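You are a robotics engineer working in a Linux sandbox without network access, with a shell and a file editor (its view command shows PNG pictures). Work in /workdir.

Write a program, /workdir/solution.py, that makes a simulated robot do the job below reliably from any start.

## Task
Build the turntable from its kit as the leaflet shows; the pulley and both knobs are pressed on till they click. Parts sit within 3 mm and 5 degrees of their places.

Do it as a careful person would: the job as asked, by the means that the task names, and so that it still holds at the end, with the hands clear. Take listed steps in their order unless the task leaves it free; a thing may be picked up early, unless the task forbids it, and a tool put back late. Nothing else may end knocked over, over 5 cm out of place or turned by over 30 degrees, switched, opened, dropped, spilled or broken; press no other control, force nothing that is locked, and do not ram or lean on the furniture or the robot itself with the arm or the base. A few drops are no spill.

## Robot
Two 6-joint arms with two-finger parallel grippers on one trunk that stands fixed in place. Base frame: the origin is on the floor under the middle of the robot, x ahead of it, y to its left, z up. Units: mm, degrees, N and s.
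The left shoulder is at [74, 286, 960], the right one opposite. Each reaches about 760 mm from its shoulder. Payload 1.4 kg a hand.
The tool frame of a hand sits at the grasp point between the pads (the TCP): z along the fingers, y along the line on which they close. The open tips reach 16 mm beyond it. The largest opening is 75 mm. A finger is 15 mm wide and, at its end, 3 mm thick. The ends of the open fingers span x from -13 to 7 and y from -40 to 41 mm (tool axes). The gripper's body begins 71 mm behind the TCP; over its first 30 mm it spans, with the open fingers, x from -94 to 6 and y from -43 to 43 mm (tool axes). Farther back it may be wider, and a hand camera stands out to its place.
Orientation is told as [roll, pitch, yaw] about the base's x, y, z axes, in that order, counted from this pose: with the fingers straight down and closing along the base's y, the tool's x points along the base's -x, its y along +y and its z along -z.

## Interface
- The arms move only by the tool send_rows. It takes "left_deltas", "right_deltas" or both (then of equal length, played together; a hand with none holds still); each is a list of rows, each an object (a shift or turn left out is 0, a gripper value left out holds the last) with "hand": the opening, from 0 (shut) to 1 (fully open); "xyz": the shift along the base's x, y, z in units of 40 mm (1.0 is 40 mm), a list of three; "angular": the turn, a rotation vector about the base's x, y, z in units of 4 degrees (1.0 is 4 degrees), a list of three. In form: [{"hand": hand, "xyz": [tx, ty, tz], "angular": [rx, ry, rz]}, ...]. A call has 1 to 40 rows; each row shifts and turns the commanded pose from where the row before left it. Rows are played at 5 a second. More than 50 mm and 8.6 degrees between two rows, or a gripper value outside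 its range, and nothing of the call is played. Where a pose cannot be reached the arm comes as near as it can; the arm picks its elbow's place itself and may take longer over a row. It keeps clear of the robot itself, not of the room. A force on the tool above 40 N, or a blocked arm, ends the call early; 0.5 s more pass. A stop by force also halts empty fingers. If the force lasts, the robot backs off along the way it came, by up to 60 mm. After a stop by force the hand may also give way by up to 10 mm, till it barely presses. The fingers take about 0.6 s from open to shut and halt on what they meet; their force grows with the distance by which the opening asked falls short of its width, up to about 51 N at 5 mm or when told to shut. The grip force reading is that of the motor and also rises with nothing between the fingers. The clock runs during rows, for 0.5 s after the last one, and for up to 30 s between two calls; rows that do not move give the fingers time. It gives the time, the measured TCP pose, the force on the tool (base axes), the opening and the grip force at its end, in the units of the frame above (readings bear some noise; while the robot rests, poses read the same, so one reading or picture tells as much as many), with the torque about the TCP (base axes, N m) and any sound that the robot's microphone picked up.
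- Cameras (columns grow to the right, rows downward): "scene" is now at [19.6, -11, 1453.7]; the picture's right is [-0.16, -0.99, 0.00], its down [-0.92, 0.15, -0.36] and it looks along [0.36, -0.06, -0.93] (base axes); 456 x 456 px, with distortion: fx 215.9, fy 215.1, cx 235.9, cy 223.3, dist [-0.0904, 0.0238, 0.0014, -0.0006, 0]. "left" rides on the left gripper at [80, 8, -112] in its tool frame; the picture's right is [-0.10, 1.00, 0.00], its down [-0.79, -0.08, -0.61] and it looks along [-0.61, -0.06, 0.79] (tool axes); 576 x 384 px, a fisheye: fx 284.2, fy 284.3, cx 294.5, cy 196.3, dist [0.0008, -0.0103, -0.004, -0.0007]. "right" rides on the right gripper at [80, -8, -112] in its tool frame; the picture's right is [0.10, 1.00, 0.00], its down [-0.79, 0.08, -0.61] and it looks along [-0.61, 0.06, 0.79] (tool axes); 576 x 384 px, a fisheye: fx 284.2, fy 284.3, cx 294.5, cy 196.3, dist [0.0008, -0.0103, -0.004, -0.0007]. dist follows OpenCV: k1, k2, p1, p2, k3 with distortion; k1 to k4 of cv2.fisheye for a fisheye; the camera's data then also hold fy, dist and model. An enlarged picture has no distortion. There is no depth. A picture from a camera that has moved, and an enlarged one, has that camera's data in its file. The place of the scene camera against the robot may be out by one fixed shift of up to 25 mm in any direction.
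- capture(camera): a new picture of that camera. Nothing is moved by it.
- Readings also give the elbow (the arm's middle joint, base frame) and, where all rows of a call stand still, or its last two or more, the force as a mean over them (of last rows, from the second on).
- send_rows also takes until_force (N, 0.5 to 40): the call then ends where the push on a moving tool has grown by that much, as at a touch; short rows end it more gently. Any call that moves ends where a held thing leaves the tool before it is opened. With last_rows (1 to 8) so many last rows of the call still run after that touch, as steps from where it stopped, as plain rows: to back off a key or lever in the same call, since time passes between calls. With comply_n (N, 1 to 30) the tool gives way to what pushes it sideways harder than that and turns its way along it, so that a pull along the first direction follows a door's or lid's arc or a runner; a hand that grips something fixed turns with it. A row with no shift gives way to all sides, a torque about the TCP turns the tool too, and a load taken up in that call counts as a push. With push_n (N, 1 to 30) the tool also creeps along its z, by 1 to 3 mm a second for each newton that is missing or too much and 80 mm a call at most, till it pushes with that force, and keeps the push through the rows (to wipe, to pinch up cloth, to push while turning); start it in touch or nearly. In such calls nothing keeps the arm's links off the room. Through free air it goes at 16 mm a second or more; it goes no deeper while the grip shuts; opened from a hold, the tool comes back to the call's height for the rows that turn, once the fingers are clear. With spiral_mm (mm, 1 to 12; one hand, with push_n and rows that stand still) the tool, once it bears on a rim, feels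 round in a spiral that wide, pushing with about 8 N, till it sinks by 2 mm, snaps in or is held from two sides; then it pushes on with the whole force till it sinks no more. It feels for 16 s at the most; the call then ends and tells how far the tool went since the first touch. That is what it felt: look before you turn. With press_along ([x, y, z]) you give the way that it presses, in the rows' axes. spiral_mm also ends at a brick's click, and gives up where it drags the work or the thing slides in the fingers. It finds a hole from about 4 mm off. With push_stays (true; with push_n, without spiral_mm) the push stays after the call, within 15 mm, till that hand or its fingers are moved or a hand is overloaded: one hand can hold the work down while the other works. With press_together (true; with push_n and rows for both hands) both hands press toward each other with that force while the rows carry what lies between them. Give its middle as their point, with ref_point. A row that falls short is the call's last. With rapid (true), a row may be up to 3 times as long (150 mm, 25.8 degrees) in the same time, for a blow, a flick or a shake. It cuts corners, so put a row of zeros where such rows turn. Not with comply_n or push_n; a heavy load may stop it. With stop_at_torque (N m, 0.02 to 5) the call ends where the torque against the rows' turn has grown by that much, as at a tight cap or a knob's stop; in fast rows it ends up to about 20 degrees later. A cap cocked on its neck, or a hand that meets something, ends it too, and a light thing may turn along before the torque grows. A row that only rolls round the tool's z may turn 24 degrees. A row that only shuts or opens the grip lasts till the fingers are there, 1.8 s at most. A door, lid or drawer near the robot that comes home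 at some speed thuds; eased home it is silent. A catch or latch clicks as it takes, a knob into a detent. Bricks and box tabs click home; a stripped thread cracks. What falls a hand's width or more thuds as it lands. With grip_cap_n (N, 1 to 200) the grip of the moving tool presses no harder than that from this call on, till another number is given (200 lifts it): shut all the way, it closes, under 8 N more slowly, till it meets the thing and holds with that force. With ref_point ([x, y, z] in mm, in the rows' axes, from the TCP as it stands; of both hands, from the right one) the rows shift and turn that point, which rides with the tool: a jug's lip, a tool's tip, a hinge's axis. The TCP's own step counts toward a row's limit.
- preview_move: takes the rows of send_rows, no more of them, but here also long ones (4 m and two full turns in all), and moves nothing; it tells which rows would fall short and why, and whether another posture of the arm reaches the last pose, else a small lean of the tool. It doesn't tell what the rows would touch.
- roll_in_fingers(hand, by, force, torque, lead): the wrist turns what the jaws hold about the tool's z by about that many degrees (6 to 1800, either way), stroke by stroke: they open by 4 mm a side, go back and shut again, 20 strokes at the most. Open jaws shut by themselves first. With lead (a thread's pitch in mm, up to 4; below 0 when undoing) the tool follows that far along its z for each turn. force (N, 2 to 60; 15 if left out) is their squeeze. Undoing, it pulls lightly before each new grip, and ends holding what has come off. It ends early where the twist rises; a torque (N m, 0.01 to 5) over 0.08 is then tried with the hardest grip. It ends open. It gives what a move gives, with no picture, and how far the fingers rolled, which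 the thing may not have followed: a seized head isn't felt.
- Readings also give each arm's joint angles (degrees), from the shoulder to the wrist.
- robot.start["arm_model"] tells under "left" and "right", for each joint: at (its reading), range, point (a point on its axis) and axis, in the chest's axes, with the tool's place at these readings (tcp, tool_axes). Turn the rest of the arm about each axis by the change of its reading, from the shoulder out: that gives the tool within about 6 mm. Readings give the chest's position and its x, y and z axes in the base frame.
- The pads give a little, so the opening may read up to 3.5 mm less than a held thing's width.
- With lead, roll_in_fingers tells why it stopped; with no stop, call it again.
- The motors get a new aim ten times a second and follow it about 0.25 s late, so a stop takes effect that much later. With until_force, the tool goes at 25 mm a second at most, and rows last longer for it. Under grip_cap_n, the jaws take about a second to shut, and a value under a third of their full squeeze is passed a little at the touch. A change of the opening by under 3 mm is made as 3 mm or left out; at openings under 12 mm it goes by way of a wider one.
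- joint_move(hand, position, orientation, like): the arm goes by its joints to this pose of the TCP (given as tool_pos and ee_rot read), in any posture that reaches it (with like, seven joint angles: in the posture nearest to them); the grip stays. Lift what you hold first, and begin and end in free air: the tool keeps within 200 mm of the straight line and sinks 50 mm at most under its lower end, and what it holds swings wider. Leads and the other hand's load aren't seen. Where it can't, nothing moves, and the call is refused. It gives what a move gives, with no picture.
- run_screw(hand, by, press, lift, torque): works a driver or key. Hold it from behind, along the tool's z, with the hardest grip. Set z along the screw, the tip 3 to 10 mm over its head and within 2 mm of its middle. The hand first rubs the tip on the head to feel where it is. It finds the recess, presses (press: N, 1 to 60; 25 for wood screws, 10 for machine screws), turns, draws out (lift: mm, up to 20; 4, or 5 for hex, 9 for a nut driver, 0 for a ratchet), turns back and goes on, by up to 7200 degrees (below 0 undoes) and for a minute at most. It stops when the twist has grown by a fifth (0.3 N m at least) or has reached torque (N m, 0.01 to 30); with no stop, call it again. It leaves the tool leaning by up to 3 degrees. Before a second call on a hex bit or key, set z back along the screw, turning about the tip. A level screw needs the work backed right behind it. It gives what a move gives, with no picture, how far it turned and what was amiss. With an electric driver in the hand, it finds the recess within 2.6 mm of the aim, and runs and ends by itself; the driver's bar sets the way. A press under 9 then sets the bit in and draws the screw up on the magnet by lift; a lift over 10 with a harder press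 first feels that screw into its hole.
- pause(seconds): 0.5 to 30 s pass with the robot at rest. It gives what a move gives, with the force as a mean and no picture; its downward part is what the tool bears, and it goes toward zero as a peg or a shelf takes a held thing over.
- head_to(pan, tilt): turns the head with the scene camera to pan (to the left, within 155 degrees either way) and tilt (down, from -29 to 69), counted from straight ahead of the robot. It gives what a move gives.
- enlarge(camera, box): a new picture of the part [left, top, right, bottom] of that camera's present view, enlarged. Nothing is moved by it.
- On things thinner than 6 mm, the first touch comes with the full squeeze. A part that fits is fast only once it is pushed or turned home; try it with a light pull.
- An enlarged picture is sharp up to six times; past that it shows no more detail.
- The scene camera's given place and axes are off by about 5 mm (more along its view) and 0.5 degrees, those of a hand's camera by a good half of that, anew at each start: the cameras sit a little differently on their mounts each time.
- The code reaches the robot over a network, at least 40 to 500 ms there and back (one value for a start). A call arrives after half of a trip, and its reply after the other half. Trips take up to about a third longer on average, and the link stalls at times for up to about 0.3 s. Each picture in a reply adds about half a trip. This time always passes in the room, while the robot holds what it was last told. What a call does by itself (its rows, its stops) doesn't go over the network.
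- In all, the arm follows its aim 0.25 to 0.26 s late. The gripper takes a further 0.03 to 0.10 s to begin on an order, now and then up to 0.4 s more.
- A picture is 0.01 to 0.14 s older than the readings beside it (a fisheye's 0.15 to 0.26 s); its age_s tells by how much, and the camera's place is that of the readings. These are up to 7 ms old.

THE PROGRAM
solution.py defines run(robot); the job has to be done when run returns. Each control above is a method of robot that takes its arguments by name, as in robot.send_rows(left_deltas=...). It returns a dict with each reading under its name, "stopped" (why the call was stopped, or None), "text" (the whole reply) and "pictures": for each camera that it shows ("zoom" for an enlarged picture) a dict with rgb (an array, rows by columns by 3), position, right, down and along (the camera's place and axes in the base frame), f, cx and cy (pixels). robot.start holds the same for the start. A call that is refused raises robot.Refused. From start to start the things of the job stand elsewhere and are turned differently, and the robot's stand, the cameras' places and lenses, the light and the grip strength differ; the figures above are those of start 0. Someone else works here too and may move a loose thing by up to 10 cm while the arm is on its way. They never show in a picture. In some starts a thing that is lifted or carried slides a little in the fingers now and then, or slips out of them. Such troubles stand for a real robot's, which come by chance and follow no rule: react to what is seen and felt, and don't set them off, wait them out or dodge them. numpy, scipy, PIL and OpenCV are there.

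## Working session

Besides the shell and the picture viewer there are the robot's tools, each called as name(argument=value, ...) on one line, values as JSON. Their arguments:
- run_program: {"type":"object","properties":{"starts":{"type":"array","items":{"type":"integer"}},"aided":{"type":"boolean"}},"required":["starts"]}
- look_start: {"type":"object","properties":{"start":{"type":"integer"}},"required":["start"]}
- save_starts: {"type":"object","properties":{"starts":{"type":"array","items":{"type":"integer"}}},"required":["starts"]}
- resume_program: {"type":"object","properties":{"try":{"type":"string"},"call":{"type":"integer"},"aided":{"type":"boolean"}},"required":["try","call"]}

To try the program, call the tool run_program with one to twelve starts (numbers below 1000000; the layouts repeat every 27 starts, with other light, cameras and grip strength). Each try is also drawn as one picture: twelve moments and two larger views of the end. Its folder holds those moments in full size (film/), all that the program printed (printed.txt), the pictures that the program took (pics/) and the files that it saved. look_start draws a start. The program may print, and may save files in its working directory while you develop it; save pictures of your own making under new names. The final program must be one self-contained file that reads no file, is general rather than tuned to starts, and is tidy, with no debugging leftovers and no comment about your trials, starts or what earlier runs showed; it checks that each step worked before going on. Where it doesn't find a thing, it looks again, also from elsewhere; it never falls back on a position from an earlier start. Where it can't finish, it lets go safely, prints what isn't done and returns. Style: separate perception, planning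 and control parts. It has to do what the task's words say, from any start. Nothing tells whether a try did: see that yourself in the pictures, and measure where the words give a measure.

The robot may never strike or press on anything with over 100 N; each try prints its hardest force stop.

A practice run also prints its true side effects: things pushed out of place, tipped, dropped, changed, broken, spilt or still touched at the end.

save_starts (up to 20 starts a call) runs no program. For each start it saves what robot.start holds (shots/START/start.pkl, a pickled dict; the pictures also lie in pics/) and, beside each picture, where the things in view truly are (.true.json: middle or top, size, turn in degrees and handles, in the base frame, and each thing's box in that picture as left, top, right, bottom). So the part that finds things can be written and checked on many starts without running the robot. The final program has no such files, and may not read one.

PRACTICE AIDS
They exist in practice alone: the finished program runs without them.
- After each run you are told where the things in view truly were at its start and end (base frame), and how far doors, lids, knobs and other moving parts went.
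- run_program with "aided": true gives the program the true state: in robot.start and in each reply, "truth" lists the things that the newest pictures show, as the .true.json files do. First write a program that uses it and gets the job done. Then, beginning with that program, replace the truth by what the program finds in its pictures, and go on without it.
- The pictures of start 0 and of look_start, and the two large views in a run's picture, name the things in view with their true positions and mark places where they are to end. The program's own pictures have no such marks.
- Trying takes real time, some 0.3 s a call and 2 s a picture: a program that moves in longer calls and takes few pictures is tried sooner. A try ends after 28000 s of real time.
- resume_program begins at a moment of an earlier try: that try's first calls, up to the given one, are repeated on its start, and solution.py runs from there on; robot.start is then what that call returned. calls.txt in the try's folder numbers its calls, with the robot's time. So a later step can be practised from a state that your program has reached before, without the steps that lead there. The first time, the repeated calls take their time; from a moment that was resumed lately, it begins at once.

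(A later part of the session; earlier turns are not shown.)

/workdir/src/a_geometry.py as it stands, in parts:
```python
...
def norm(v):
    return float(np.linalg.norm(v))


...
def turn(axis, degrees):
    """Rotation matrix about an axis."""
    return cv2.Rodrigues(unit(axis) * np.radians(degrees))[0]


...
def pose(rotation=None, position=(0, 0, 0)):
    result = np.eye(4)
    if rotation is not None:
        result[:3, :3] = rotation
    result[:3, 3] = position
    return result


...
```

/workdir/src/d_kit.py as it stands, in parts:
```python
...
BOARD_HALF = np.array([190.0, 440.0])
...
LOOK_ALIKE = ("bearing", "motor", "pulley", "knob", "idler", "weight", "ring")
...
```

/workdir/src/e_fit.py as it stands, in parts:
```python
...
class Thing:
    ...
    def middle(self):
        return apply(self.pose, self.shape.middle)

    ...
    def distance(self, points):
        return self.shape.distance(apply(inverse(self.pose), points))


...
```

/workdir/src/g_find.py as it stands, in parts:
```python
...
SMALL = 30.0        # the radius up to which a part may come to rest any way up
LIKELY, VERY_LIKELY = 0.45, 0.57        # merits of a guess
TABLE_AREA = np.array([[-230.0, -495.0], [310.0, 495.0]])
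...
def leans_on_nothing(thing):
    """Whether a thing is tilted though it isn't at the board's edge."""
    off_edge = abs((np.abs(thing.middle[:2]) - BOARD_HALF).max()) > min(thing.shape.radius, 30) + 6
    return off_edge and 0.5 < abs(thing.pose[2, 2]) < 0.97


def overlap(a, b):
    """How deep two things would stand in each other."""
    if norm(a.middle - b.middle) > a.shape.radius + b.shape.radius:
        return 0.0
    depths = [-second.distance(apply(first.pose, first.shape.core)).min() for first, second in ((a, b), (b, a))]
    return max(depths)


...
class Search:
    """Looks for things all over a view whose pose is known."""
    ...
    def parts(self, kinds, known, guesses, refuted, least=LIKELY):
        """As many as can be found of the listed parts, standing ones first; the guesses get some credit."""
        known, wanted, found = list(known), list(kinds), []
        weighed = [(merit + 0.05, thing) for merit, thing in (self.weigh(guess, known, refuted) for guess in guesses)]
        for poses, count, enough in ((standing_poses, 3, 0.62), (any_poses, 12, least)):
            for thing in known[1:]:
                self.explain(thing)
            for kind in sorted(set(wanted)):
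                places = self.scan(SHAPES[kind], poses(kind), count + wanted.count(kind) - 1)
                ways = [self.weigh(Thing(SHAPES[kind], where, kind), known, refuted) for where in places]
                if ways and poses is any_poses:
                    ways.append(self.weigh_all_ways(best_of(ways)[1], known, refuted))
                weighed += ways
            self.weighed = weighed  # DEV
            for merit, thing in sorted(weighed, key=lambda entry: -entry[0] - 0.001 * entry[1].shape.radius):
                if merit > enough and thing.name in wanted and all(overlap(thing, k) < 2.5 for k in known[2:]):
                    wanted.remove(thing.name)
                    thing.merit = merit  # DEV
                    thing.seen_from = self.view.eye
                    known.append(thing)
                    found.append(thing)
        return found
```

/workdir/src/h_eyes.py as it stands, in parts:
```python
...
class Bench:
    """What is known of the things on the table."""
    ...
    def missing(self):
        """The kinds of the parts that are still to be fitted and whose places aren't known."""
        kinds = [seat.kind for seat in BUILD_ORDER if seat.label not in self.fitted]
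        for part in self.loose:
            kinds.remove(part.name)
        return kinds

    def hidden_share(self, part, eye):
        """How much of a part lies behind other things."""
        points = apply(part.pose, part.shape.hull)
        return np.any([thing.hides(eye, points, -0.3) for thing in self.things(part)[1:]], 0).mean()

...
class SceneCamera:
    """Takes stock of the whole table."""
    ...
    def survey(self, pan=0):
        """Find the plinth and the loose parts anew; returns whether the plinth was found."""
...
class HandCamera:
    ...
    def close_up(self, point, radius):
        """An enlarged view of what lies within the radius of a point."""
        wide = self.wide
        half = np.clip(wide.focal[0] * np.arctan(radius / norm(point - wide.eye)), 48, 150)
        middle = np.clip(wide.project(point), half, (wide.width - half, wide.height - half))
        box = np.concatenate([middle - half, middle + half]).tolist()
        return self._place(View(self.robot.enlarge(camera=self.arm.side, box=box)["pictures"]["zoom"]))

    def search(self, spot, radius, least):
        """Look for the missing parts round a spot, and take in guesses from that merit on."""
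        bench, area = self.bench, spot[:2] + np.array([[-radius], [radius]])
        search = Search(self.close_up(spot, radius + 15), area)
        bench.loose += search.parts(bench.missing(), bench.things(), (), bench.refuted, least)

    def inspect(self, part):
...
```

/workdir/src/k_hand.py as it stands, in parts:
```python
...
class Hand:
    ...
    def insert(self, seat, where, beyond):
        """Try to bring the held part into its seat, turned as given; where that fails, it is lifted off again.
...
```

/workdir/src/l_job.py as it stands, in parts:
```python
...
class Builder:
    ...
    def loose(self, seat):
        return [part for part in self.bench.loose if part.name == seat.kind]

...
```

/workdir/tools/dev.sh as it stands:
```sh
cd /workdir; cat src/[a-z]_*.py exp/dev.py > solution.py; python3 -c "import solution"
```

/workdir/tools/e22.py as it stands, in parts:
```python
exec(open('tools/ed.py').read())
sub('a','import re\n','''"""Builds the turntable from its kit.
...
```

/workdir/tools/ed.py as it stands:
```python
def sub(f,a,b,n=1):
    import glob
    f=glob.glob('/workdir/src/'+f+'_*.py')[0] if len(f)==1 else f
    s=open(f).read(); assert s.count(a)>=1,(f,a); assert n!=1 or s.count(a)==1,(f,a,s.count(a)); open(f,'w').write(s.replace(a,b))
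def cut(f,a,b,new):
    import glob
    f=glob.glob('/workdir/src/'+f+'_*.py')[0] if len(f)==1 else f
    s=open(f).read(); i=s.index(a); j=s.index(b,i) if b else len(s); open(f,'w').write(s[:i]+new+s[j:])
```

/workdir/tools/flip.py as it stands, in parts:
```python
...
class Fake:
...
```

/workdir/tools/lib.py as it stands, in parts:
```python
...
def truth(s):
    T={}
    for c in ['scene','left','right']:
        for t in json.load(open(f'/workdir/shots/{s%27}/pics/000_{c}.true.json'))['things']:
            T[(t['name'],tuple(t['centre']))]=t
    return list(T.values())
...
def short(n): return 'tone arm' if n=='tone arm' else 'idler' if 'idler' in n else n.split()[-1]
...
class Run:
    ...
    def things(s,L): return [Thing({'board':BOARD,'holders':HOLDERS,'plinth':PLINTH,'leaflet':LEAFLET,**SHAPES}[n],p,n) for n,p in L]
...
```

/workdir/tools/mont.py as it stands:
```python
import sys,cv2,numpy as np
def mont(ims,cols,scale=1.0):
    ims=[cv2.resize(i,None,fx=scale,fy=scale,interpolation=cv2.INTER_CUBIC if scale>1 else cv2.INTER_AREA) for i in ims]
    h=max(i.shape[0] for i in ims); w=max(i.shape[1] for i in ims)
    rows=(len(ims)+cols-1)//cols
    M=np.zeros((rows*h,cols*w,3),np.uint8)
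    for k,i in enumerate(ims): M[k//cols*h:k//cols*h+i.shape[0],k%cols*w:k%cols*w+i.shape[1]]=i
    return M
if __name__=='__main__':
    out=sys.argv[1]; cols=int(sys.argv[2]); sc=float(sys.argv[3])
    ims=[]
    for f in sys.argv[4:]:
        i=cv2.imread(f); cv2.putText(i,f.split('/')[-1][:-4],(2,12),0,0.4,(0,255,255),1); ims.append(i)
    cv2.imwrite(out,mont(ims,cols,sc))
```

```bash
cd /workdir && sed -n 1,50p src/e_fit.py && grep -n "LOOK_ALIKE" src/*.py && grep -n "def spots_to_search" -A32 src/i_plan.py && cat exp/dev.py | head -150 && cat tools/t_miss.py
```

```text
# ============================================================================
# Perception: fitting shapes to the edges in pictures
# ============================================================================

class Thing:
    """A shape at a pose."""

    def __init__(self, shape, where, name=None):
        self.shape, self.pose, self.name = shape, where, name
        self.seen_from, self.confirmed = None, False

    @property
    def middle(self):
        return apply(self.pose, self.shape.middle)

    @property
    def top(self):
        return apply(self.pose, self.shape.skin)[:, 2].max()

    @property
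    def bottom(self):
        return apply(self.pose, self.shape.skin)[:, 2].min()

    def moved(self, motion):
        return Thing(self.shape, motion @ self.pose, self.name)

    def hides(self, eye, points, grow):
        back = inverse(self.pose)
        return self.shape.hides(apply(back, eye), apply(back, points), grow)

    def distance(self, points):
        return self.shape.distance(apply(inverse(self.pose), points))


class Outline:
    """The edges of some things that show in a view, as points with their normals in the picture."""

    def __init__(self, view, things, others=(), step=5.0):
        columns = []
        for thing in things:
            eye = apply(inverse(thing.pose), view.eye)
            spacing = step * max(norm(eye - thing.shape.middle), 100) / view.focal[0]
            spacing = 2 ** (round(2 * np.log2(max(spacing, thing.shape.radius / 130))) / 2)
            points, tangents, thin = thing.shape.edges(eye, spacing)
            points, tangents = apply(thing.pose, points), tangents @ thing.pose[:3, :3].T
            pixels, rays = view.project(points), unit(points - view.eye)
            grazing = thin & (rays[:, 2] > -0.25)
            keep = np.flatnonzero(view.holds(pixels, 3) & (rays @ view.pose[:3, 2] > 0.53) & ~grazing)
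src/d_kit.py:87:LOOK_ALIKE = ("bearing", "motor", "pulley", "knob", "idler", "weight", "ring")
src/h_eyes.py:307:    for kind in LOOK_ALIKE if part.name in LOOK_ALIKE else ():
366:def spots_to_search(bench, eye, radius):
367-    """The middles of patches that cover the table, first those that are hidden from the eye or in doubt."""
368-    spots = lattice(*TABLE_AREA, 12, 6).reshape(-1, 3)
369-    spots[bench.plinth.distance(spots + 20 * Z) < 0, 2] += DECK_Z
370-    things = [thing for thing in bench.things()[1:] if thing is not bench.leaflet]
371-    clear = np.min([thing.distance(spots + 3 * Z) for thing in things], 0) > 7
372-    spots = spots[clear & ~bench.leaflet.hides(eye, spots, 0)]
373-    weights = 0.02 + np.any([thing.hides(eye, spots, 3) for thing in things], 0)
374-    for thing in bench.refuted:
375-        weights += np.linalg.norm(spots - thing.middle, axis=1) < 25
376-    near = np.linalg.norm((spots[:, None] - spots[::3])[..., :2], axis=-1) < radius
377-    while (weights @ near).max() > 0.6:
378-        patch = near[:, (weights @ near).argmax()]
379-        yield (spots[patch & (weights > 0)].min(0) + spots[patch & (weights > 0)].max(0)) / 2
380-        weights[patch] = 0
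381-
382-
383-def lookout(model, mount, spot, obstacles):
384-    """The cost and the pose of a hand high up whose camera looks steeply down on a spot, past the fingers."""
385-    low, high = JOINT_LIMITS.T * (0.6, 0.9, 1, 0.9, 0.4, 0.9) + np.outer((18, -10), np.arange(6) == 2)
386-    hands = model.hand_at(np.random.default_rng(0).uniform(low, high, (150000, 6)))
387-    hands = hands[(np.abs(hands[:, 2, 3] - 190) < 50) & (hands[:, 2, 2] < -0.6)]
388-    cameras = hands @ mount
389-    sights = spot - cameras[:, :3, 3]
390-    aimed = (unit(sights) * (cameras[:, :3, :3] @ turn(X, 20)[:, 2])).sum(1)
391-    costs = 400 * (1 - aimed) + 12 * unit(sights)[:, 2] + np.abs(np.linalg.norm(sights, axis=1) - 330) / 40
392-    best = np.argsort(costs)[:300]
393-    costs = costs[best] + 5 * crowding(hands[best], np.full(len(best), FULL_GAP), obstacles, 3)
394-    return costs.min(), hands[best[costs.argmin()]]


# ---- development wrapper ----
import pickle, time, traceback, sys
np.set_printoptions(precision=1, suppress=True, linewidth=200)
class Log:
    def __init__(self, robot):
        self.r=robot; self.start=robot.start; self.Refused=robot.Refused; self.log=[('start',{},self.strip(robot.start))]; self.last=robot.start
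    def strip(self, r):
        r=dict(r); r['pictures']={c:{k:v for k,v in p.items() if k!='rgb'} for c,p in r.get('pictures',{}).items()}; return r
    def __getattr__(self, n):
        def f(**k):
            r=getattr(self.r,n)(**k); self.log.append((n,k,self.strip(r)))
            for c,p in r.get('pictures',{}).items(): p['id']=(len(self.log)-1,c)
            if 'left_tool_pos' in r: self.last=r
            extra={a:b for a,b in r.items() if a not in self.start and 'mean' not in a and 'allow a turn' not in a and a not in('truth','stops so far') and 'stopped in' not in a}
            if r['stopped'] or 'heard' in r or (extra and n=='send_rows'): say('!!',(r['stopped'] or '')[:75],*extra.values())
            return r
        return f
LOG=None; FITS=[]; STACK=[]; MARK=[0]
def say(*a): print('%4d %4.0f'%(len(LOG.log)-1,LOG.last['clock']),*a,flush=True)
def wrap_method(cls,name,after=None):
    inner=getattr(cls,name)
    def f(self,*a,**k):
        STACK.append(name); n=len(FITS); t=time.process_time()
        try: r=inner(self,*a,**k)
        finally: STACK.pop()
        if after: after(self,r,FITS[n:],time.process_time()-t,*a)
        return r
    setattr(cls,name,f)
_vi=View.__init__
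def _view(self,p): _vi(self,p); self.id=p.get('id')
View.__init__=_view
_fi=Fit.__init__
def _fit(self,views,things,doubt,others=(),pivot=None,**k):
    _fi(self,views,things,doubt,others,pivot,**k)
    if 'survey' not in STACK and 'search' not in STACK and 'mistaken' not in STACK and CAM:
        c=CAM[0]
        FITS.append(dict(n=len(FITS),what=STACK[-1] if STACK else '',stack=list(STACK),views=[(v.id,v.pose) for v in views],things=[(t.name,t.pose) for t in things],others=[(t.name,t.pose) for t in others],doubt=doubt,pivot=pivot,k=k,motion=self.motion,score=self.score,count=self.count,error=self.error,gap=c.arm.gap,mount=c.mount,side=c.arm.side,hand=c.arm.hand))
Fit.__init__=_fit
CAM=[]
wrap_method(HandCamera,'_place',lambda s,*a: CAM.__setitem__(slice(None),[s]))
def sc(F): return '#%d '%F[0]['n']+','.join('%.2f'%f['score'] for f in F)+'/%d'%F[-1]['count'] if F else ''
def tl(p): return '%s t%.1f'%(p[:3,3],angle_between(p[:3,2],Z))
def hd(h): return '%s ax%s'%(h[:3,3],np.degrees([np.arctan2(h[0,2],-h[2,2]),np.arcsin(h[1,2])]))
wrap_method(SceneCamera,'survey',lambda s,r,F,t,*a: say('survey',r,'%.0fs'%t,tl(s.bench.plinth.pose),'%.1f'%yaw_of(s.bench.plinth.pose),'; '.join('%s %s t%.0f %.2f'%(p.name,p.middle.round().astype(int),angle_between(p.pose[:3,2],Z),getattr(p,'merit',0)) for p in s.bench.loose),'MISSING',s.bench.missing()) if r else say('survey failed'))
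wrap_method(HandCamera,'calibrate',lambda s,r,F,t,*a: say('  mount',sc(F),s.mount[:3,3]))
wrap_method(HandCamera,'locate',lambda s,r,F,t,*a: say('    loc',sc(F),s.arm.hand[:3,3],'d',(s.arm.hand-s.before)[:3,3],'%.1f'%angle_of(s.arm.hand@inverse(s.before)),'F',s.arm.force,'gap',s.arm.gap))
wrap_method(HandCamera,'inspect',lambda s,r,F,t,p,*a: say('  inspect',r,sc(F),p.name,tl(p.pose)))
wrap_method(HandCamera,'track',lambda s,r,F,t,p,*a: say('    track',r,sc(F),tl(p.pose),'free',tl(F[0]['motion']@F[0]['things'][0][1])))
wrap_method(HandCamera,'measure_held',lambda s,r,F,t,*a: say('    held',sc(F),hd(s.arm.held),'at',tl(s.arm.part.pose)))
wrap_method(HandCamera,'find_seat',lambda s,r,F,t,seat: r is not None and say('  seat',sc(F),r[:3,3],(r-s.bench.place_of(seat))[:2,3]))
wrap_method(HandCamera,'measure_fitted')
wrap_method(Router,'first_leg',lambda s,r,F,t,w,*a: say('  leg',s.kind,r.side,hd(inverse(r.grip)),'lean %.0f'%angle_between((r.part@r.grip)[:3,2],-Z),'cost %.1f'%r.cost,'b',s.breadth,'%.1fs'%t))
wrap_method(Router,'next_place',lambda s,r,F,t,side,held,*a: say('  next',r[0] is not None and tl(r[0])+' lean %.0f'%angle_between((r[0]@inverse(held))[:3,2],-Z),r[1],'%.1fs'%t))
def _lack(s,r,F,t,*a):
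    if s.lack>1:
        c=s.info[2]; o=min(s.obstacles,key=lambda o:o.distance(c[None])[0]); say('  travel','lack' if o is BEYOND or s.lack<6 else 'LACK','%.1f'%s.lack,o.name,*s.info)
wrap_method(Pathfinder,'across',_lack); wrap_method(Hand,'travel')
wrap_method(Hand,'_line_up',lambda s,r,F,t,w: say('  lined',(s.arm.part.pose-w)[:3,3],np.degrees(turn_vector((s.arm.part.pose@inverse(w))[:3,:3])),len([f for f in F if f['what']=='locate'])))
wrap_method(Hand,'_lower',lambda s,r,F,t,w,h,*a: say('  lower to %.1f at'%(h-w[2,3]),(s.arm.part.pose-w)[:3,3],np.degrees(turn_vector((s.arm.part.pose@inverse(w))[:3,:3])),'F',s.arm.force,'CLICK' if s.robot.clicked else ''))
wrap_method(Hand,'_press',lambda s,r,F,t,w,f,*a: say('  press',f,'F',s.arm.force,'over',(s.arm.read-s.arm.aim)[:3,3],'at',(s.arm.part.pose-w)[:3,3],'CLICK' if s.robot.clicked else ''))
wrap_method(Hand,'check_fit',lambda s,r,F,t,p,w,*a: say('  check',p.name,r,sc([f for f in F if f['what']!='locate']),(p.pose-w)[:3,3],'%.1f'%angle_of(p.pose@inverse(w))))
wrap_method(HandCamera,'search',lambda s,r,F,t,spot,*a: say('  SEARCH',spot,'%.0fs'%t,'; '.join('%s %s t%.0f %.2f'%(p.name,p.middle.round().astype(int),angle_between(p.pose[:3,2],Z),p.merit) for p in s.bench.loose if norm(p.seen_from-s.wide.eye)<1),'MISSING',s.bench.missing()))
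_mi=mistaken
def mistaken(v,p,o):
    STACK.append('mistaken'); r=_mi(v,p,o); STACK.pop(); S=mistaken.scores
    if S: say('  kinds','MISTAKEN' if r else '',p.name,'%.2f'%S[p.name],'%s %.2f'%max([i for i in S.items() if i[0]!=p.name],key=lambda i:i[1]))
    return r
wrap_method(Hand,'insert',lambda s,r,F,t,seat,*a: r or say('  RETRY',seat.label))
wrap_method(Arm,'grip',lambda s,r,F,t,*a: say('  grip',s.gap,LOG.last[s.side+'_gripper_force'],hd(s.held)))
for _n in ('pick','set_down','approach'): wrap_method(Hand,_n)
_se=Setback.__init__
def _setback(s,*a): Exception.__init__(s,*a); say('SETBACK',*a)
Setback.__init__=_setback
MISHAPS=(Setback,)
_run=run
def run(robot):
    global LOG
    LOG=Log(robot); t=time.process_time()
    try: _run(LOG)
    except Exception: traceback.print_exc(file=sys.stdout)
    finally:
        pickle.dump((LOG.log,FITS),open('log.pkl','wb'))
        say('cpu %.0f'%(time.process_time()-t)); print(' '*3000)
import sys; sys.path.insert(0,'/workdir/tools')
from flip import *
r=Run(sys.argv[1]); kind=sys.argv[2]; at=np.array([float(sys.argv[3]),float(sys.argv[4]),0])
b=Bench(); c=SceneCamera(Fake(r),b); c.survey(0); v=c.view
S=Search(v); known=b.things()[:4]
for t in known[1:]: S.explain(t)
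g=Thing(SHAPES[kind],pose(None,at),kind); m,t=S.weigh(g,known); print('merit',m,t.pose[:3,3],'like',S.likeness(t,known),'fit',Fit([v],[t],spread(.3,.3),known,step=2.5).score)
print([p[:3,3].round() for p in S.scan(SHAPES[kind],standing_poses(kind),3)])
save('a',mont([cv2.resize(v.rgb,(1100,600)),cv2.resize(draw(v,[t],known,scale=4,crop=75),(600,600))][1:]+[cv2.resize(v.rgb,(600,600))],2))
```

```bash
cd /workdir && cat > /tmp/e.py <<'EOF'
exec(open('tools/ed.py').read())
sub('e',"self.seen_from, self.confirmed = None, False","self.seen_from, self.merit, self.confirmed = None, 0.0, False")
sub('g','''    """Whether a thing is tilted though it isn't at the board's edge."""
    off_edge = abs((np.abs(thing.middle[:2]) - BOARD_HALF).max()) > min(thing.shape.radius, 30) + 6
    return off_edge and 0.5 < abs(thing.pose[2, 2]) < 0.97
''','''    """Whether a thing is tilted though it doesn't hang over the board's edge."""
    overhang = (np.abs(thing.middle[:2]) - BOARD_HALF).max()
    return not -5 < overhang < min(thing.shape.radius, SMALL) + 6 and 0.5 < abs(thing.pose[2, 2]) < 0.97
''')
sub('g','''                    thing.merit = merit  # DEV
                    thing.seen_from = self.view.eye
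''','''                    thing.seen_from, thing.merit = self.view.eye, merit
''')
sub('g',"LIKELY, VERY_LIKELY = 0.45, 0.57        # merits of a guess","LIKELY, VERY_LIKELY, CONVINCING = 0.45, 0.57, 0.66      # merits of a guess")
sub('h','''    def hidden_share(self''','''    def guesses(self):
        """The loose parts that may yet turn out to be of another kind."""
        return [part for part in self.loose if part.name in LOOK_ALIKE and not part.confirmed]

    def hidden_share(self''')
sub('h','''        """Look for the missing parts round a spot, and take in guesses from that merit on."""
        bench, area = self.bench, spot[:2] + np.array([[-radius], [radius]])
        search = Search(self.close_up(spot, radius + 15), area)
        bench.loose += search.parts(bench.missing(), bench.things(), (), bench.refuted, least)
''','''        """Look for the missing parts round a spot, also among the guesses there; take in finds from that merit on."""
        bench, area = self.bench, spot[:2] + np.array([[-radius], [radius]])
        search = Search(self.close_up(spot, radius + 15), area)
        guesses = [part for part in bench.guesses() if norm((part.middle - spot)[:2]) < radius]
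        bench.loose = [part for part in bench.loose if part not in guesses]
        bench.loose += search.parts(bench.missing(), bench.things(), guesses, bench.refuted, least)
        for guess in guesses:
            if guess.name in bench.missing() and all(overlap(guess, part) < 2.5 for part in bench.loose):
                bench.loose.append(guess)
''')
sub('i','''    things = [thing for thing in bench.things()[1:] if thing is not bench.leaflet]
    clear = np.min([thing.distance(spots + 3 * Z) for thing in things], 0) > 7
''','''    things, guesses = [thing for thing in bench.things()[1:] if thing is not bench.leaflet], bench.guesses()
    clear = np.min([thing.distance(spots + 3 * Z) for thing in things if thing not in guesses], 0) > 7
''')
sub('i','''    for thing in bench.refuted:
        weights +=''','''    for thing in bench.refuted + [guess for guess in guesses if guess.merit < CONVINCING]:
        weights +=''')
EOF
python /tmp/e.py && sh tools/dev.sh && cat tools/flip.py && sed -n 1,60p tools/lib.py && cat exp/drop.py
```

```text
import sys,io,contextlib,re; sys.path.insert(0,'/workdir/tools')
from lib import *
class Fake:
    def __init__(s,r,first=0): s.r=r; s.calls=iter([c for c in sorted(r.pic) if c>=first])
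    def head_to(s,**k): pass
    def capture(s,camera): return {'pictures':{camera:loadpic(s.r.pic[next(s.calls)])}}
    def enlarge(s,**k): return {'pictures':{'zoom':loadpic(s.r.pic[next(s.calls)])}}
if __name__=='__main__':
  for pat in sys.argv[1:]:
    for d in sorted(glob.glob(f'/workdir/runs/{pat}_*')):
        r=Run(d.split('/')[-1]); v=SceneCamera(Fake(r),Bench()).picture(0)
        o=io.StringIO()
        with contextlib.redirect_stdout(o): p=Search(v).plinth()
        S=np.array(re.findall(r'plinth\? (\S+) (-?\d+)',o.getvalue()),float); same=np.abs(wrap(S[:,1]-yaw_of(p.pose)))<20
        print(d.split('start')[1],'%.2f/%.2f'%(S[same,0].max(),S[~same,0].max()),end='; ',flush=True)
import glob,os,json,pickle,sys,time
for _f in sorted(glob.glob('/workdir/src/[a-y]_*.py')):
    exec(compile(open(_f).read(),_f,'exec'))
from mont import mont
np.set_printoptions(precision=2,suppress=True,linewidth=170)
def loadpic(f):
    p=json.load(open(f[:-4]+'.json')); p['rgb']=cv2.imread(f)[...,::-1]; return p
def loadview(f): return View(loadpic(f))
def save(name,rgb): cv2.imwrite('/workdir/v/'+name+'.png',np.ascontiguousarray(rgb[...,::-1]) if rgb.ndim==3 else rgb)
def truth(s):
    T={}
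    for c in ['scene','left','right']:
        for t in json.load(open(f'/workdir/shots/{s%27}/pics/000_{c}.true.json'))['things']:
            T[(t['name'],tuple(t['centre']))]=t
    return list(T.values())
def draw(view,things,others=(),scale=1,step=3,crop=None,img=None):
    o=Outline(view,things,others,step); sup=o.support()
    im=view.rgb if img is None else img; off=np.zeros(2)
    if crop is not None:
        c=np.rint(view.project(things[0].middle) if np.isscalar(crop) else crop[:2]).astype(int); h=crop if np.isscalar(crop) else crop[2]
        im=cv2.getRectSubPix(im,(2*h+1,2*h+1),(float(c[0]),float(c[1]))); off=c-h
    im=cv2.resize(im,None,fx=scale,fy=scale,interpolation=cv2.INTER_CUBIC)
    for p,s in zip(o.pixels,sup):
        q=(p-off+0.5)*scale-0.5
        cv2.circle(im,(int(q[0]*16),int(q[1]*16)),10,(0,255,255) if s>0.4 else (255,0,255),-1,cv2.LINE_AA,4)
    return im
def find_board_dev(v,s):
    B=np.array([t for t in truth(s) if 'board' in t['name']][0]['centre'],float); B[2]=759
    v.pose=shifted(v.told,-B)
    P=[t for t in truth(s) if 'plinth' in t['name']][0]
    pl=Thing(PLINTH,pose(turn(Z,P['yaw']),[P['centre'][0]-B[0],P['centre'][1]-B[1],0]),'plinth')
    base=[Thing(BOARD,np.eye(4)),Thing(HOLDERS,np.eye(4))]
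    f=locate_camera([v],base,spread(12,0.5),np.zeros(3),[pl],step=10,tries=4000)
    f=locate_camera([v],base,spread(2,0.3),np.zeros(3),[pl],step=6)
    return B,pl,base,f
def rd(r,h): return pose(Rotation.from_euler('xyz',r[h+'_ee_rot'],degrees=True).as_matrix()@FINGERS_DOWN,r[h+'_tool_pos'])
def plot(E,labels=(),size=(1700,250),lim=None):
    E=np.array(E,float).reshape(len(E),-1); W,H=size; im=np.full((H,W,3),255,np.uint8); lo,hi=(E.min(),E.max()) if lim is None else lim
    fy=lambda y:H-8-(y-lo)/(hi-lo+1e-9)*(H-16); xs=np.linspace(30,W-5,len(E)); st=10**np.floor(np.log10((hi-lo)/1.5+1e-9))
    for y in np.arange(np.ceil(lo/st)*st,hi+1e-9,st): cv2.line(im,(0,int(fy(y))),(W,int(fy(y))),(210,210,210)); cv2.putText(im,'%g'%round(y,4),(0,int(fy(y))),0,.35,(0,0,0))
    for k in range(E.shape[1]): cv2.polylines(im,[np.c_[xs,fy(E[:,k])].astype(np.int32)],False,[(220,0,0),(0,160,0),(0,0,255),(0,0,0),(200,0,200),(0,170,170)][k%6],1,cv2.LINE_AA)
    for i,t in labels: cv2.putText(im,str(t),(int(xs[i]),10),0,.35,(0,0,0)); cv2.line(im,(int(xs[i]),0),(int(xs[i]),H),(230,230,230))
    return im
def short(n): return 'tone arm' if n=='tone arm' else 'idler' if 'idler' in n else n.split()[-1]
def mosaic(d): return stitch([loadview(f) for f in sorted(glob.glob(f'/workdir/runs/{d}/pics/*zoom.png'))[:10]])
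class Run:
    def __init__(s,d):
        s.d=d=glob.glob(f'/workdir/runs/{d}')[-1]; calls=[l.split() for l in open(d+'/calls.txt') if l.strip()]
        s.pic=dict(zip([int(c[0]) for c in calls if c[3] in('capture','enlarge')],sorted([f for f in glob.glob(d+'/pics/*.png') if '/000_' not in f],key=lambda f:int(os.path.basename(f).split('_')[0]))))
        if os.path.exists(d+'/log.pkl'): s.log,s.fits=pickle.load(open(d+'/log.pkl','rb'))
    def im(s,c): return cv2.imread(s.pic[c])[...,::-1].copy()
    def things(s,L): return [Thing({'board':BOARD,'holders':HOLDERS,'plinth':PLINTH,'leaflet':LEAFLET,**SHAPES}[n],p,n) for n,p in L]
    def fit(s,n):
        f=s.fits[n]; V=[]
        for (c,_),p in f['views']:
            v=loadview(s.pic[c]); v.pose=p; v.covered=lambda seen,pts,f=f: fingers_hide(f['gap'],f['mount'][:3,3],apply(f['mount']@inverse(seen.pose),pts)); V.append(v)
        return f,V,s.things(f['things']),s.things(f['others'])
    def draw(s,n,k=-1,before=False):
        f,V,T,O=s.fit(n); im=draw(V[k],T if before else [t.moved(f['motion']) for t in T],O,step=6); cv2.putText(im,'%s #%d %s %.2f'%(s.d.split('/')[-1],n,f['what'],f['score']),(4,18),0,.6,(255,255,0),2); return im
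# test only: the fingers are opened in mid-carry, once for about half of the parts
_carry=Hand.carry; _play=Arm._play; _fit2=Builder.fit; DROP=dict(due=False,now=False,rng=None)
def _fit_(self,seat):
    if DROP['rng'] is None: DROP['rng']=np.random.default_rng(int(self.robot.start['pictures']['scene']['rgb'].sum()))
    DROP['due']=DROP['rng'].uniform()<0.5
    return _fit2(self,seat)
def _carry_(self,where):
    DROP['now'],DROP['due']=DROP['due'],False
    return _carry(self,where)
def _play_(self,rows):
    if DROP['now'] and self.part:
        DROP['now']=False; rng=DROP['rng']
        k=int(rng.integers(1,7) if rng.uniform()<0.65 else rng.integers(1,max(len(rows)-3,2))); k=min(k,len(rows)-2,36)
        name,self.part=self.part.name,None
        _play(self,rows[:k]+[{**rows[k],'hand':min((self.gap+10)/FULL_GAP,1)}]+rows[k+1:k+2]+[STILL])
        say('FAKE DROP',name,k,len(rows),self.hand[:3,3])
        _play(self,[{**STILL,'hand':min((self.gap+10)/FULL_GAP,1)},STILL,STILL,{**STILL,'hand':0.0},STILL])
        raise Slip('fake')
    return _play(self,rows)
Hand.carry=_carry_; Arm._play=_play_; Builder.fit=_fit_
```

```bash
cd /workdir && cat > tools/t_first.py <<'EOF'
import sys; sys.path.insert(0,'/workdir/tools')
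from flip import *
D=sorted(d for p in sys.argv[2:] for d in glob.glob(f'/workdir/runs/{p}_*') if os.path.isdir(d))
for d in D[int(sys.argv[1])::2]:
    n=d.split('/')[-1]; s=int(n.split('start')[1]); r=Run(n); b=Bench(); c=SceneCamera(Fake(r),b)
    with contextlib.redirect_stdout(io.StringIO()): c.survey(0)
    T=truth(s); B=[t for t in T if 'board' in t['name']][0]; R=turn(Z,-B['yaw'])
    P=[(short(t['name']),(R@(np.array(t['centre'])-B['centre']))[:2]) for t in T]
    bad=[(p.name,p.middle[:2].round().astype(int).tolist(),round(p.merit,2),min(P,key=lambda q:norm(q[1]-p.middle[:2]))[0]) for p in b.loose if min([norm(q-p.middle[:2]) for k,q in P if k==p.name]+[99])>15]
    if bad or b.missing(): print(n,s%27,'WRONG',bad,'MISSING',b.missing(),'doubtful',sum(g.merit<CONVINCING for g in b.guesses()),flush=True)
EOF
export OMP_NUM_THREADS=1; (python tools/t_first.py 0 020 021 023 024 025 > /tmp/f0.txt 2>&1 &  python tools/t_first.py 1 020 021 023 024 025 > /tmp/f1.txt 2>&1; wait); sort /tmp/f0.txt /tmp/f1.txt | cut -c1-220
```

```text
020_start106 25 WRONG [('mat', [100, 324], np.float64(0.86), 'motor'), ('platter', [-90, 300], np.float64(0.82), 'mat'), ('tone arm', [111, -338], np.float64(0.71), 'idler'), ('idler', [-188, -156], np.float64(0.79), 'pl
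020_start53 26 WRONG [('mat', [125, 315], np.float64(0.88), 'pillar'), ('platter', [-90, 300], np.float64(0.87), 'mat'), ('idler', [-34, -452], np.float64(0.91), 'spindle'), ('bearing', [-180, -232], np.float64(0.84), 's
020_start54 0 WRONG [('mat', [162, 322], np.float64(0.84), 'ring'), ('platter', [-90, 300], np.float64(0.8), 'motor'), ('idler', [35, -424], np.float64(0.82), 'bearing'), ('tone arm', [101, -303], np.float64(0.71), 'knob
020_start55 1 WRONG [('mat', [177, 269], np.float64(0.88), 'tone arm'), ('platter', [-90, 300], np.float64(0.83), 'mat'), ('idler', [152, -371], np.float64(0.82), 'knob'), ('weight', [-155, -377], np.float64(0.78), 'plat
020_start79 25 WRONG [('mat', [100, 324], np.float64(0.86), 'motor'), ('platter', [-90, 300], np.float64(0.83), 'mat'), ('tone arm', [111, -338], np.float64(0.72), 'idler'), ('knob', [-137, -207], np.float64(0.78), 'bear
020_start80 26 WRONG [('mat', [125, 315], np.float64(0.86), 'pillar'), ('platter', [-90, 300], np.float64(0.83), 'mat'), ('idler', [-34, -452], np.float64(0.84), 'spindle'), ('bearing', [-180, -232], np.float64(0.82), 's
021_start133 25 WRONG [('mat', [100, 324], np.float64(0.88), 'motor'), ('platter', [-90, 300], np.float64(0.84), 'mat'), ('tone arm', [111, -338], np.float64(0.7), 'idler'), ('rest', [15, -270], np.float64(0.76), 'bearin
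021_start56 2 WRONG [('mat', [174, 287], np.float64(0.88), 'pillar'), ('platter', [-90, 300], np.float64(0.84), 'pillar'), ('idler', [-121, -419], np.float64(0.82), 'ring'), ('rest', [15, -270], np.float64(0.77), 'ring')
021_start57 3 WRONG [('mat', [143, 312], np.float64(0.86), 'motor'), ('platter', [-90, 300], np.float64(0.8), 'mat'), ('idler', [-106, -349], np.float64(0.83), 'spindle'), ('bearing', [-172, -308], np.float64(0.8), 'plat
021_start59 5 WRONG [('platter', [-94, 358], np.float64(0.83), 'motor'), ('mat', [98, 371], np.float64(0.83), 'motor'), ('idler', [-27, -381], np.float64(0.86), 'pillar'), ('pillar', [-182, 21], np.float64(0.8), 'board')
021_start60 6 WRONG [('mat', [134, 358], np.float64(0.83), 'pillar'), ('platter', [-90, 300], np.float64(0.79), 'pillar'), ('idler', [-183, -428], np.float64(0.82), 'motor'), ('knob', [-185, -143], np.float64(0.74), 'pla
021_start61 7 WRONG [('mat', [149, 373], np.float64(0.85), 'knob'), ('platter', [-90, 300], np.float64(0.79), 'plinth'), ('ring', [-177, -259], np.float64(0.84), 'pillar'), ('idler', [-24, -189], np.float64(0.83), 'pilla
021_start62 8 WRONG [('mat', [140, 295], np.float64(0.88), 'pillar'), ('platter', [-86, 344], np.float64(0.85), 'mat'), ('idler', [41, -432], np.float64(0.87), 'pulley'), ('weight', [-116, -399], np.float64(0.8), 'pulley
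021_start63 9 WRONG [('platter', [-98, 273], np.float64(0.86), 'pillar'), ('mat', [129, 353], np.float64(0.86), 'tone arm'), ('ring', [-170, -214], np.float64(0.84), 'platter'), ('idler', [-170, -89], np.float64(0.82), '
021_start64 10 WRONG [('mat', [124, 331], np.float64(0.85), 'knob'), ('platter', [-90, 300], np.float64(0.82), 'motor'), ('idler', [-57, -199], np.float64(0.79), 'plinth'), ('ring', [-145, -182], np.float64(0.78), 'platt
021_start65 11 WRONG [('mat', [174, 346], np.float64(0.83), 'ring'), ('platter', [-90, 300], np.float64(0.79), 'mat'), ('weight', [-161, -397], np.float64(0.82), 'bearing'), ('idler', [-106, -203], np.float64(0.8), 'bear
021_start66 12 WRONG [('mat', [157, 369], np.float64(0.85), 'pillar'), ('platter', [-87, 342], np.float64(0.83), 'mat'), ('weight', [-125, -364], np.float64(0.78), 'platter'), ('tone arm', [101, -303], np.float64(0.7), '
021_start67 13 WRONG [('platter', [-90, 300], np.float64(0.8), 'mat'), ('mat', [191, 307], np.float64(0.77), 'knob'), ('idler', [177, -344], np.float64(0.81), 'pillar'), ('pillar', [-182, -156], np.float64(0.76), 'bearin
023_start69 15 WRONG [('mat', [152, 331], np.float64(0.88), 'pulley'), ('platter', [-90, 300], np.float64(0.84), 'pillar'), ('idler', [4, -333], np.float64(0.85), 'ring'), ('weight', [-115, -367], np.float64(0.78), 'plat
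023_start70 16 WRONG [('mat', [143, 321], np.float64(0.88), 'knob'), ('platter', [-90, 300], np.float64(0.85), 'mat'), ('idler', [-51, -296], np.float64(0.87), 'motor'), ('weight', [5, -362], np.float64(0.81), 'motor'), 
023_start71 17 WRONG [('mat', [169, 350], np.float64(0.85), 'motor'), ('platter', [-92, 358], np.float64(0.84), 'motor'), ('bearing', [-38, -281], np.float64(0.81), 'plinth'), ('tone arm', [101, -303], np.float64(0.71), 
023_start72 18 WRONG [('mat', [152, 292], np.float64(0.87), 'pillar'), ('platter', [-90, 300], np.float64(0.83), 'mat'), ('idler', [-184, -176], np.float64(0.84), 'platter'), ('weight', [-177, -421], np.float64(0.81), 'p
023_start73 19 WRONG [('mat', [140, 333], np.float64(0.86), 'pulley'), ('platter', [-92, 280], np.float64(0.82), 'pillar'), ('idler', [159, -262], np.float64(0.88), 'bearing'), ('ring', [-134, -379], np.float64(0.84), 'p
023_start74 20 WRONG [('mat', [152, 338], np.float64(0.87), 'knob'), ('platter', [-90, 300], np.float64(0.84), 'mat'), ('knob', [-200, -206], np.float64(0.88), 'platter'), ('rest', [16, -270], np.float64(0.77), 'knob'), 
023_start75 21 WRONG [('mat', [165, 302], np.float64(0.87), 'bearing'), ('platter', [-98, 369], np.float64(0.85), 'pillar'), ('weight', [11, -355], np.float64(0.8), 'knob'), ('rest', [15, -270], np.float64(0.76), 'knob')
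023_start76 22 WRONG [('mat', [121, 320], np.float64(0.83), 'ring'), ('platter', [-90, 300], np.float64(0.77), 'pillar'), ('idler', [178, -351], np.float64(0.79), 'pulley'), ('ring', [132, -143], np.float64(0.77), 'spind
023_start77 23 WRONG [('mat', [149, 329], np.float64(0.86), 'tone arm'), ('platter', [-90, 300], np.float64(0.82), 'mat'), ('idler', [-2, -153], np.float64(0.78), 'plinth'), ('weight', [-38, -347], np.float64(0.75), 'rin
023_start78 24 WRONG [('mat', [165, 332], np.float64(0.83), 'tone arm'), ('platter', [-90, 300], np.float64(0.8), 'mat'), ('idler', [-155, -335], np.float64(0.81), 'platter'), ('tone arm', [101, -303], np.float64(0.65), 
023_start81 0 WRONG [('mat', [162, 322], np.float64(0.82), 'ring'), ('platter', [-90, 300], np.float64(0.78), 'motor'), ('idler', [35, -424], np.float64(0.81), 'bearing'), ('knob', [-184, -134], np.float64(0.79), 'platte
023_start82 1 WRONG [('mat', [177, 269], np.float64(0.84), 'tone arm'), ('platter', [-90, 300], np.float64(0.77), 'mat'), ('idler', [152, -371], np.float64(0.8), 'knob'), ('weight', [-155, -377], np.float64(0.76), 'platt
024_start83 2 WRONG [('mat', [174, 287], np.float64(0.81), 'pillar'), ('platter', [-90, 300], np.float64(0.76), 'pillar'), ('idler', [-121, -419], np.float64(0.83), 'ring'), ('bearing', [-83, -253], np.float64(0.78), 'ri
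024_start84 3 WRONG [('mat', [143, 312], np.float64(0.86), 'motor'), ('platter', [-90, 300], np.float64(0.81), 'mat'), ('bearing', [-172, -308], np.float64(0.81), 'platter'), ('idler', [-106, -349], np.float64(0.8), 'spi
024_start85 4 WRONG [('mat', [186, 293], np.float64(0.89), 'pillar'), ('platter', [-46, 341], np.float64(0.83), 'mat'), ('idler', [165, -348], np.float64(0.81), 'pulley'), ('weight', [-131, -417], np.float64(0.79), 'pull
024_start86 5 WRONG [('platter', [-94, 358], np.float64(0.86), 'motor'), ('mat', [98, 371], np.float64(0.86), 'motor'), ('idler', [-27, -381], np.float64(0.88), 'pillar'), ('pillar', [-182, 21], np.float64(0.78), 'board'
024_start87 6 WRONG [('mat', [134, 358], np.float64(0.86), 'pillar'), ('platter', [-90, 300], np.float64(0.84), 'pillar'), ('idler', [-183, -428], np.float64(0.87), 'motor'), ('bearing', [-41, -399], np.float64(0.79), 'm
024_start88 7 WRONG [('mat', [149, 373], np.float64(0.84), 'knob'), ('idler', [-24, -189], np.float64(0.87), 'pillar'), ('platter', [-90, 300], np.float64(0.8), 'plinth'), ('ring', [-177, -259], np.float64(0.85), 'pillar
024_start89 8 WRONG [('mat', [140, 295], np.float64(0.83), 'pillar'), ('platter', [-86, 344], np.float64(0.78), 'mat'), ('idler', [41, -432], np.float64(0.8), 'pulley'), ('tone arm', [101, -303], np.float64(0.7), 'pulley
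024_start90 9 WRONG [('platter', [-98, 273], np.float64(0.86), 'pillar'), ('mat', [129, 353], np.float64(0.85), 'tone arm'), ('ring', [-170, -214], np.float64(0.84), 'platter'), ('idler', [-170, -89], np.float64(0.81), '
024_start91 10 WRONG [('mat', [124, 331], np.float64(0.86), 'knob'), ('platter', [-90, 300], np.float64(0.81), 'motor'), ('idler', [-57, -199], np.float64(0.83), 'plinth'), ('ring', [-145, -182], np.float64(0.81), 'platt
024_start92 11 WRONG [('mat', [174, 346], np.float64(0.86), 'ring'), ('platter', [-90, 300], np.float64(0.81), 'mat'), ('weight', [-161, -397], np.float64(0.84), 'bearing'), ('idler', [-106, -203], np.float64(0.84), 'bea
024_start93 12 WRONG [('mat', [157, 369], np.float64(0.85), 'pillar'), ('platter', [-87, 342], np.float64(0.83), 'mat'), ('weight', [-125, -364], np.float64(0.78), 'platter'), ('ring', [38, -396], np.float64(0.78), 'moto
024_start94 13 WRONG [('platter', [-90, 300], np.float64(0.81), 'mat'), ('mat', [191, 307], np.float64(0.79), 'knob'), ('idler', [177, -344], np.float64(0.81), 'pillar'), ('pillar', [-182, -156], np.float64(0.76), 'beari
025_start100 19 WRONG [('mat', [140, 333], np.float64(0.82), 'pulley'), ('idler', [159, -262], np.float64(0.84), 'bearing'), ('ring', [-134, -379], np.float64(0.83), 'platter'), ('platter', [-92, 280], np.float64(0.74), 
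025_start101 20 WRONG [('mat', [152, 338], np.float64(0.85), 'knob'), ('platter', [-90, 300], np.float64(0.81), 'mat'), ('knob', [-199, -206], np.float64(0.87), 'platter'), ('bearing', [-48, -322], np.float64(0.77), 'kno
025_start88 7 WRONG [('mat', [149, 373], np.float64(0.84), 'knob'), ('idler', [-24, -189], np.float64(0.87), 'pillar'), ('platter', [-90, 300], np.float64(0.8), 'plinth'), ('ring', [-177, -259], np.float64(0.85), 'pillar
025_start95 14 WRONG [('mat', [163, 295], np.float64(0.88), 'knob'), ('platter', [-66, 374], np.float64(0.8), 'mat'), ('bearing', [-49, -281], np.float64(0.79), 'motor'), ('idler', [-185, -196], np.float64(0.8), 'motor')
025_start96 15 WRONG [('mat', [152, 331], np.float64(0.85), 'pulley'), ('platter', [-90, 300], np.float64(0.8), 'pillar'), ('idler', [4, -333], np.float64(0.79), 'ring'), ('ring', [-179, -206], np.float64(0.77), 'platter
025_start97 16 WRONG [('mat', [143, 321], np.float64(0.88), 'knob'), ('platter', [-90, 300], np.float64(0.85), 'mat'), ('idler', [-51, -296], np.float64(0.88), 'motor'), ('weight', [5, -362], np.float64(0.81), 'motor'), 
025_start98 17 WRONG [('mat', [169, 350], np.float64(0.88), 'motor'), ('platter', [-92, 358], np.float64(0.85), 'motor'), ('weight', [-168, -409], np.float64(0.8), 'platter'), ('rest', [16, -270], np.float64(0.78), 'ring
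025_start99 18 WRONG [('mat', [152, 292], np.float64(0.83), 'pillar'), ('platter', [-90, 300], np.float64(0.75), 'mat'), ('idler', [-184, -176], np.float64(0.8), 'platter'), ('tone arm', [101, -303], np.float64(0.69), 'i
```

```bash
cd /workdir && python - <<'EOF'
import sys; sys.path.insert(0,'/workdir/tools')
from lib import *
print([ (t['name'],t['centre'],t['yaw']) for t in truth(14) if 'board' in t['name'] or 'motor' in t['name']])
EOF
sed -i "s/R=turn(Z,-B\['yaw'\])/R=turn(Z,-((B['yaw']+45)%90-45))/; s/round(p.merit,2)/round(float(p.merit),2)/" tools/t_first.py
export OMP_NUM_THREADS=1; (python tools/t_first.py 0 020 021 023 024 025 > /tmp/f0.txt 2>&1 &  python tools/t_first.py 1 020 021 023 024 025 > /tmp/f1.txt 2>&1; wait); cat /tmp/f0.txt /tmp/f1.txt | wc -l; sort /tmp/f0.txt /tmp/f1.txt | cut -c1-170 | head -4
```

```text
[('blue motor', [301.0, 22.0, 782.0], 148.0), ('turntable kit board', [485.0, 50.0, 766.0], -90.0)]
13
020_start53 26 WRONG [('pulley', [137, -101], 0.68, 'pillar')] MISSING [] doubtful 1
020_start54 0 WRONG [] MISSING ['knob'] doubtful 1
020_start80 26 WRONG [('pulley', [137, -101], 0.65, 'pillar')] MISSING [] doubtful 2
021_start65 11 WRONG [] MISSING ['bearing'] doubtful 2
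```

```bash
cd /workdir && sort /tmp/f0.txt /tmp/f1.txt | cut -c1-170 | tail -9; cp -r src bak/src_026; sh tools/dev.sh
```

```text
021_start66 12 WRONG [('pulley', [65, -170], 0.72, 'rest')] MISSING [] doubtful 1
023_start72 18 WRONG [('pulley', [128, -91], 0.65, 'board')] MISSING [] doubtful 2
023_start75 21 WRONG [('pulley', [177, -309], 0.63, 'tone arm')] MISSING [] doubtful 1
023_start76 22 WRONG [('spindle', [150, -94], 0.49, 'pillar')] MISSING [] doubtful 1
023_start81 0 WRONG [] MISSING ['knob'] doubtful 3
024_start92 11 WRONG [] MISSING ['bearing'] doubtful 1
024_start93 12 WRONG [('pulley', [65, -170], 0.7, 'rest')] MISSING [] doubtful 0
024_start94 13 WRONG [] MISSING ['bearing'] doubtful 1
025_start99 18 WRONG [('pulley', [128, -91], 0.6, 'board')] MISSING [] doubtful 1
```

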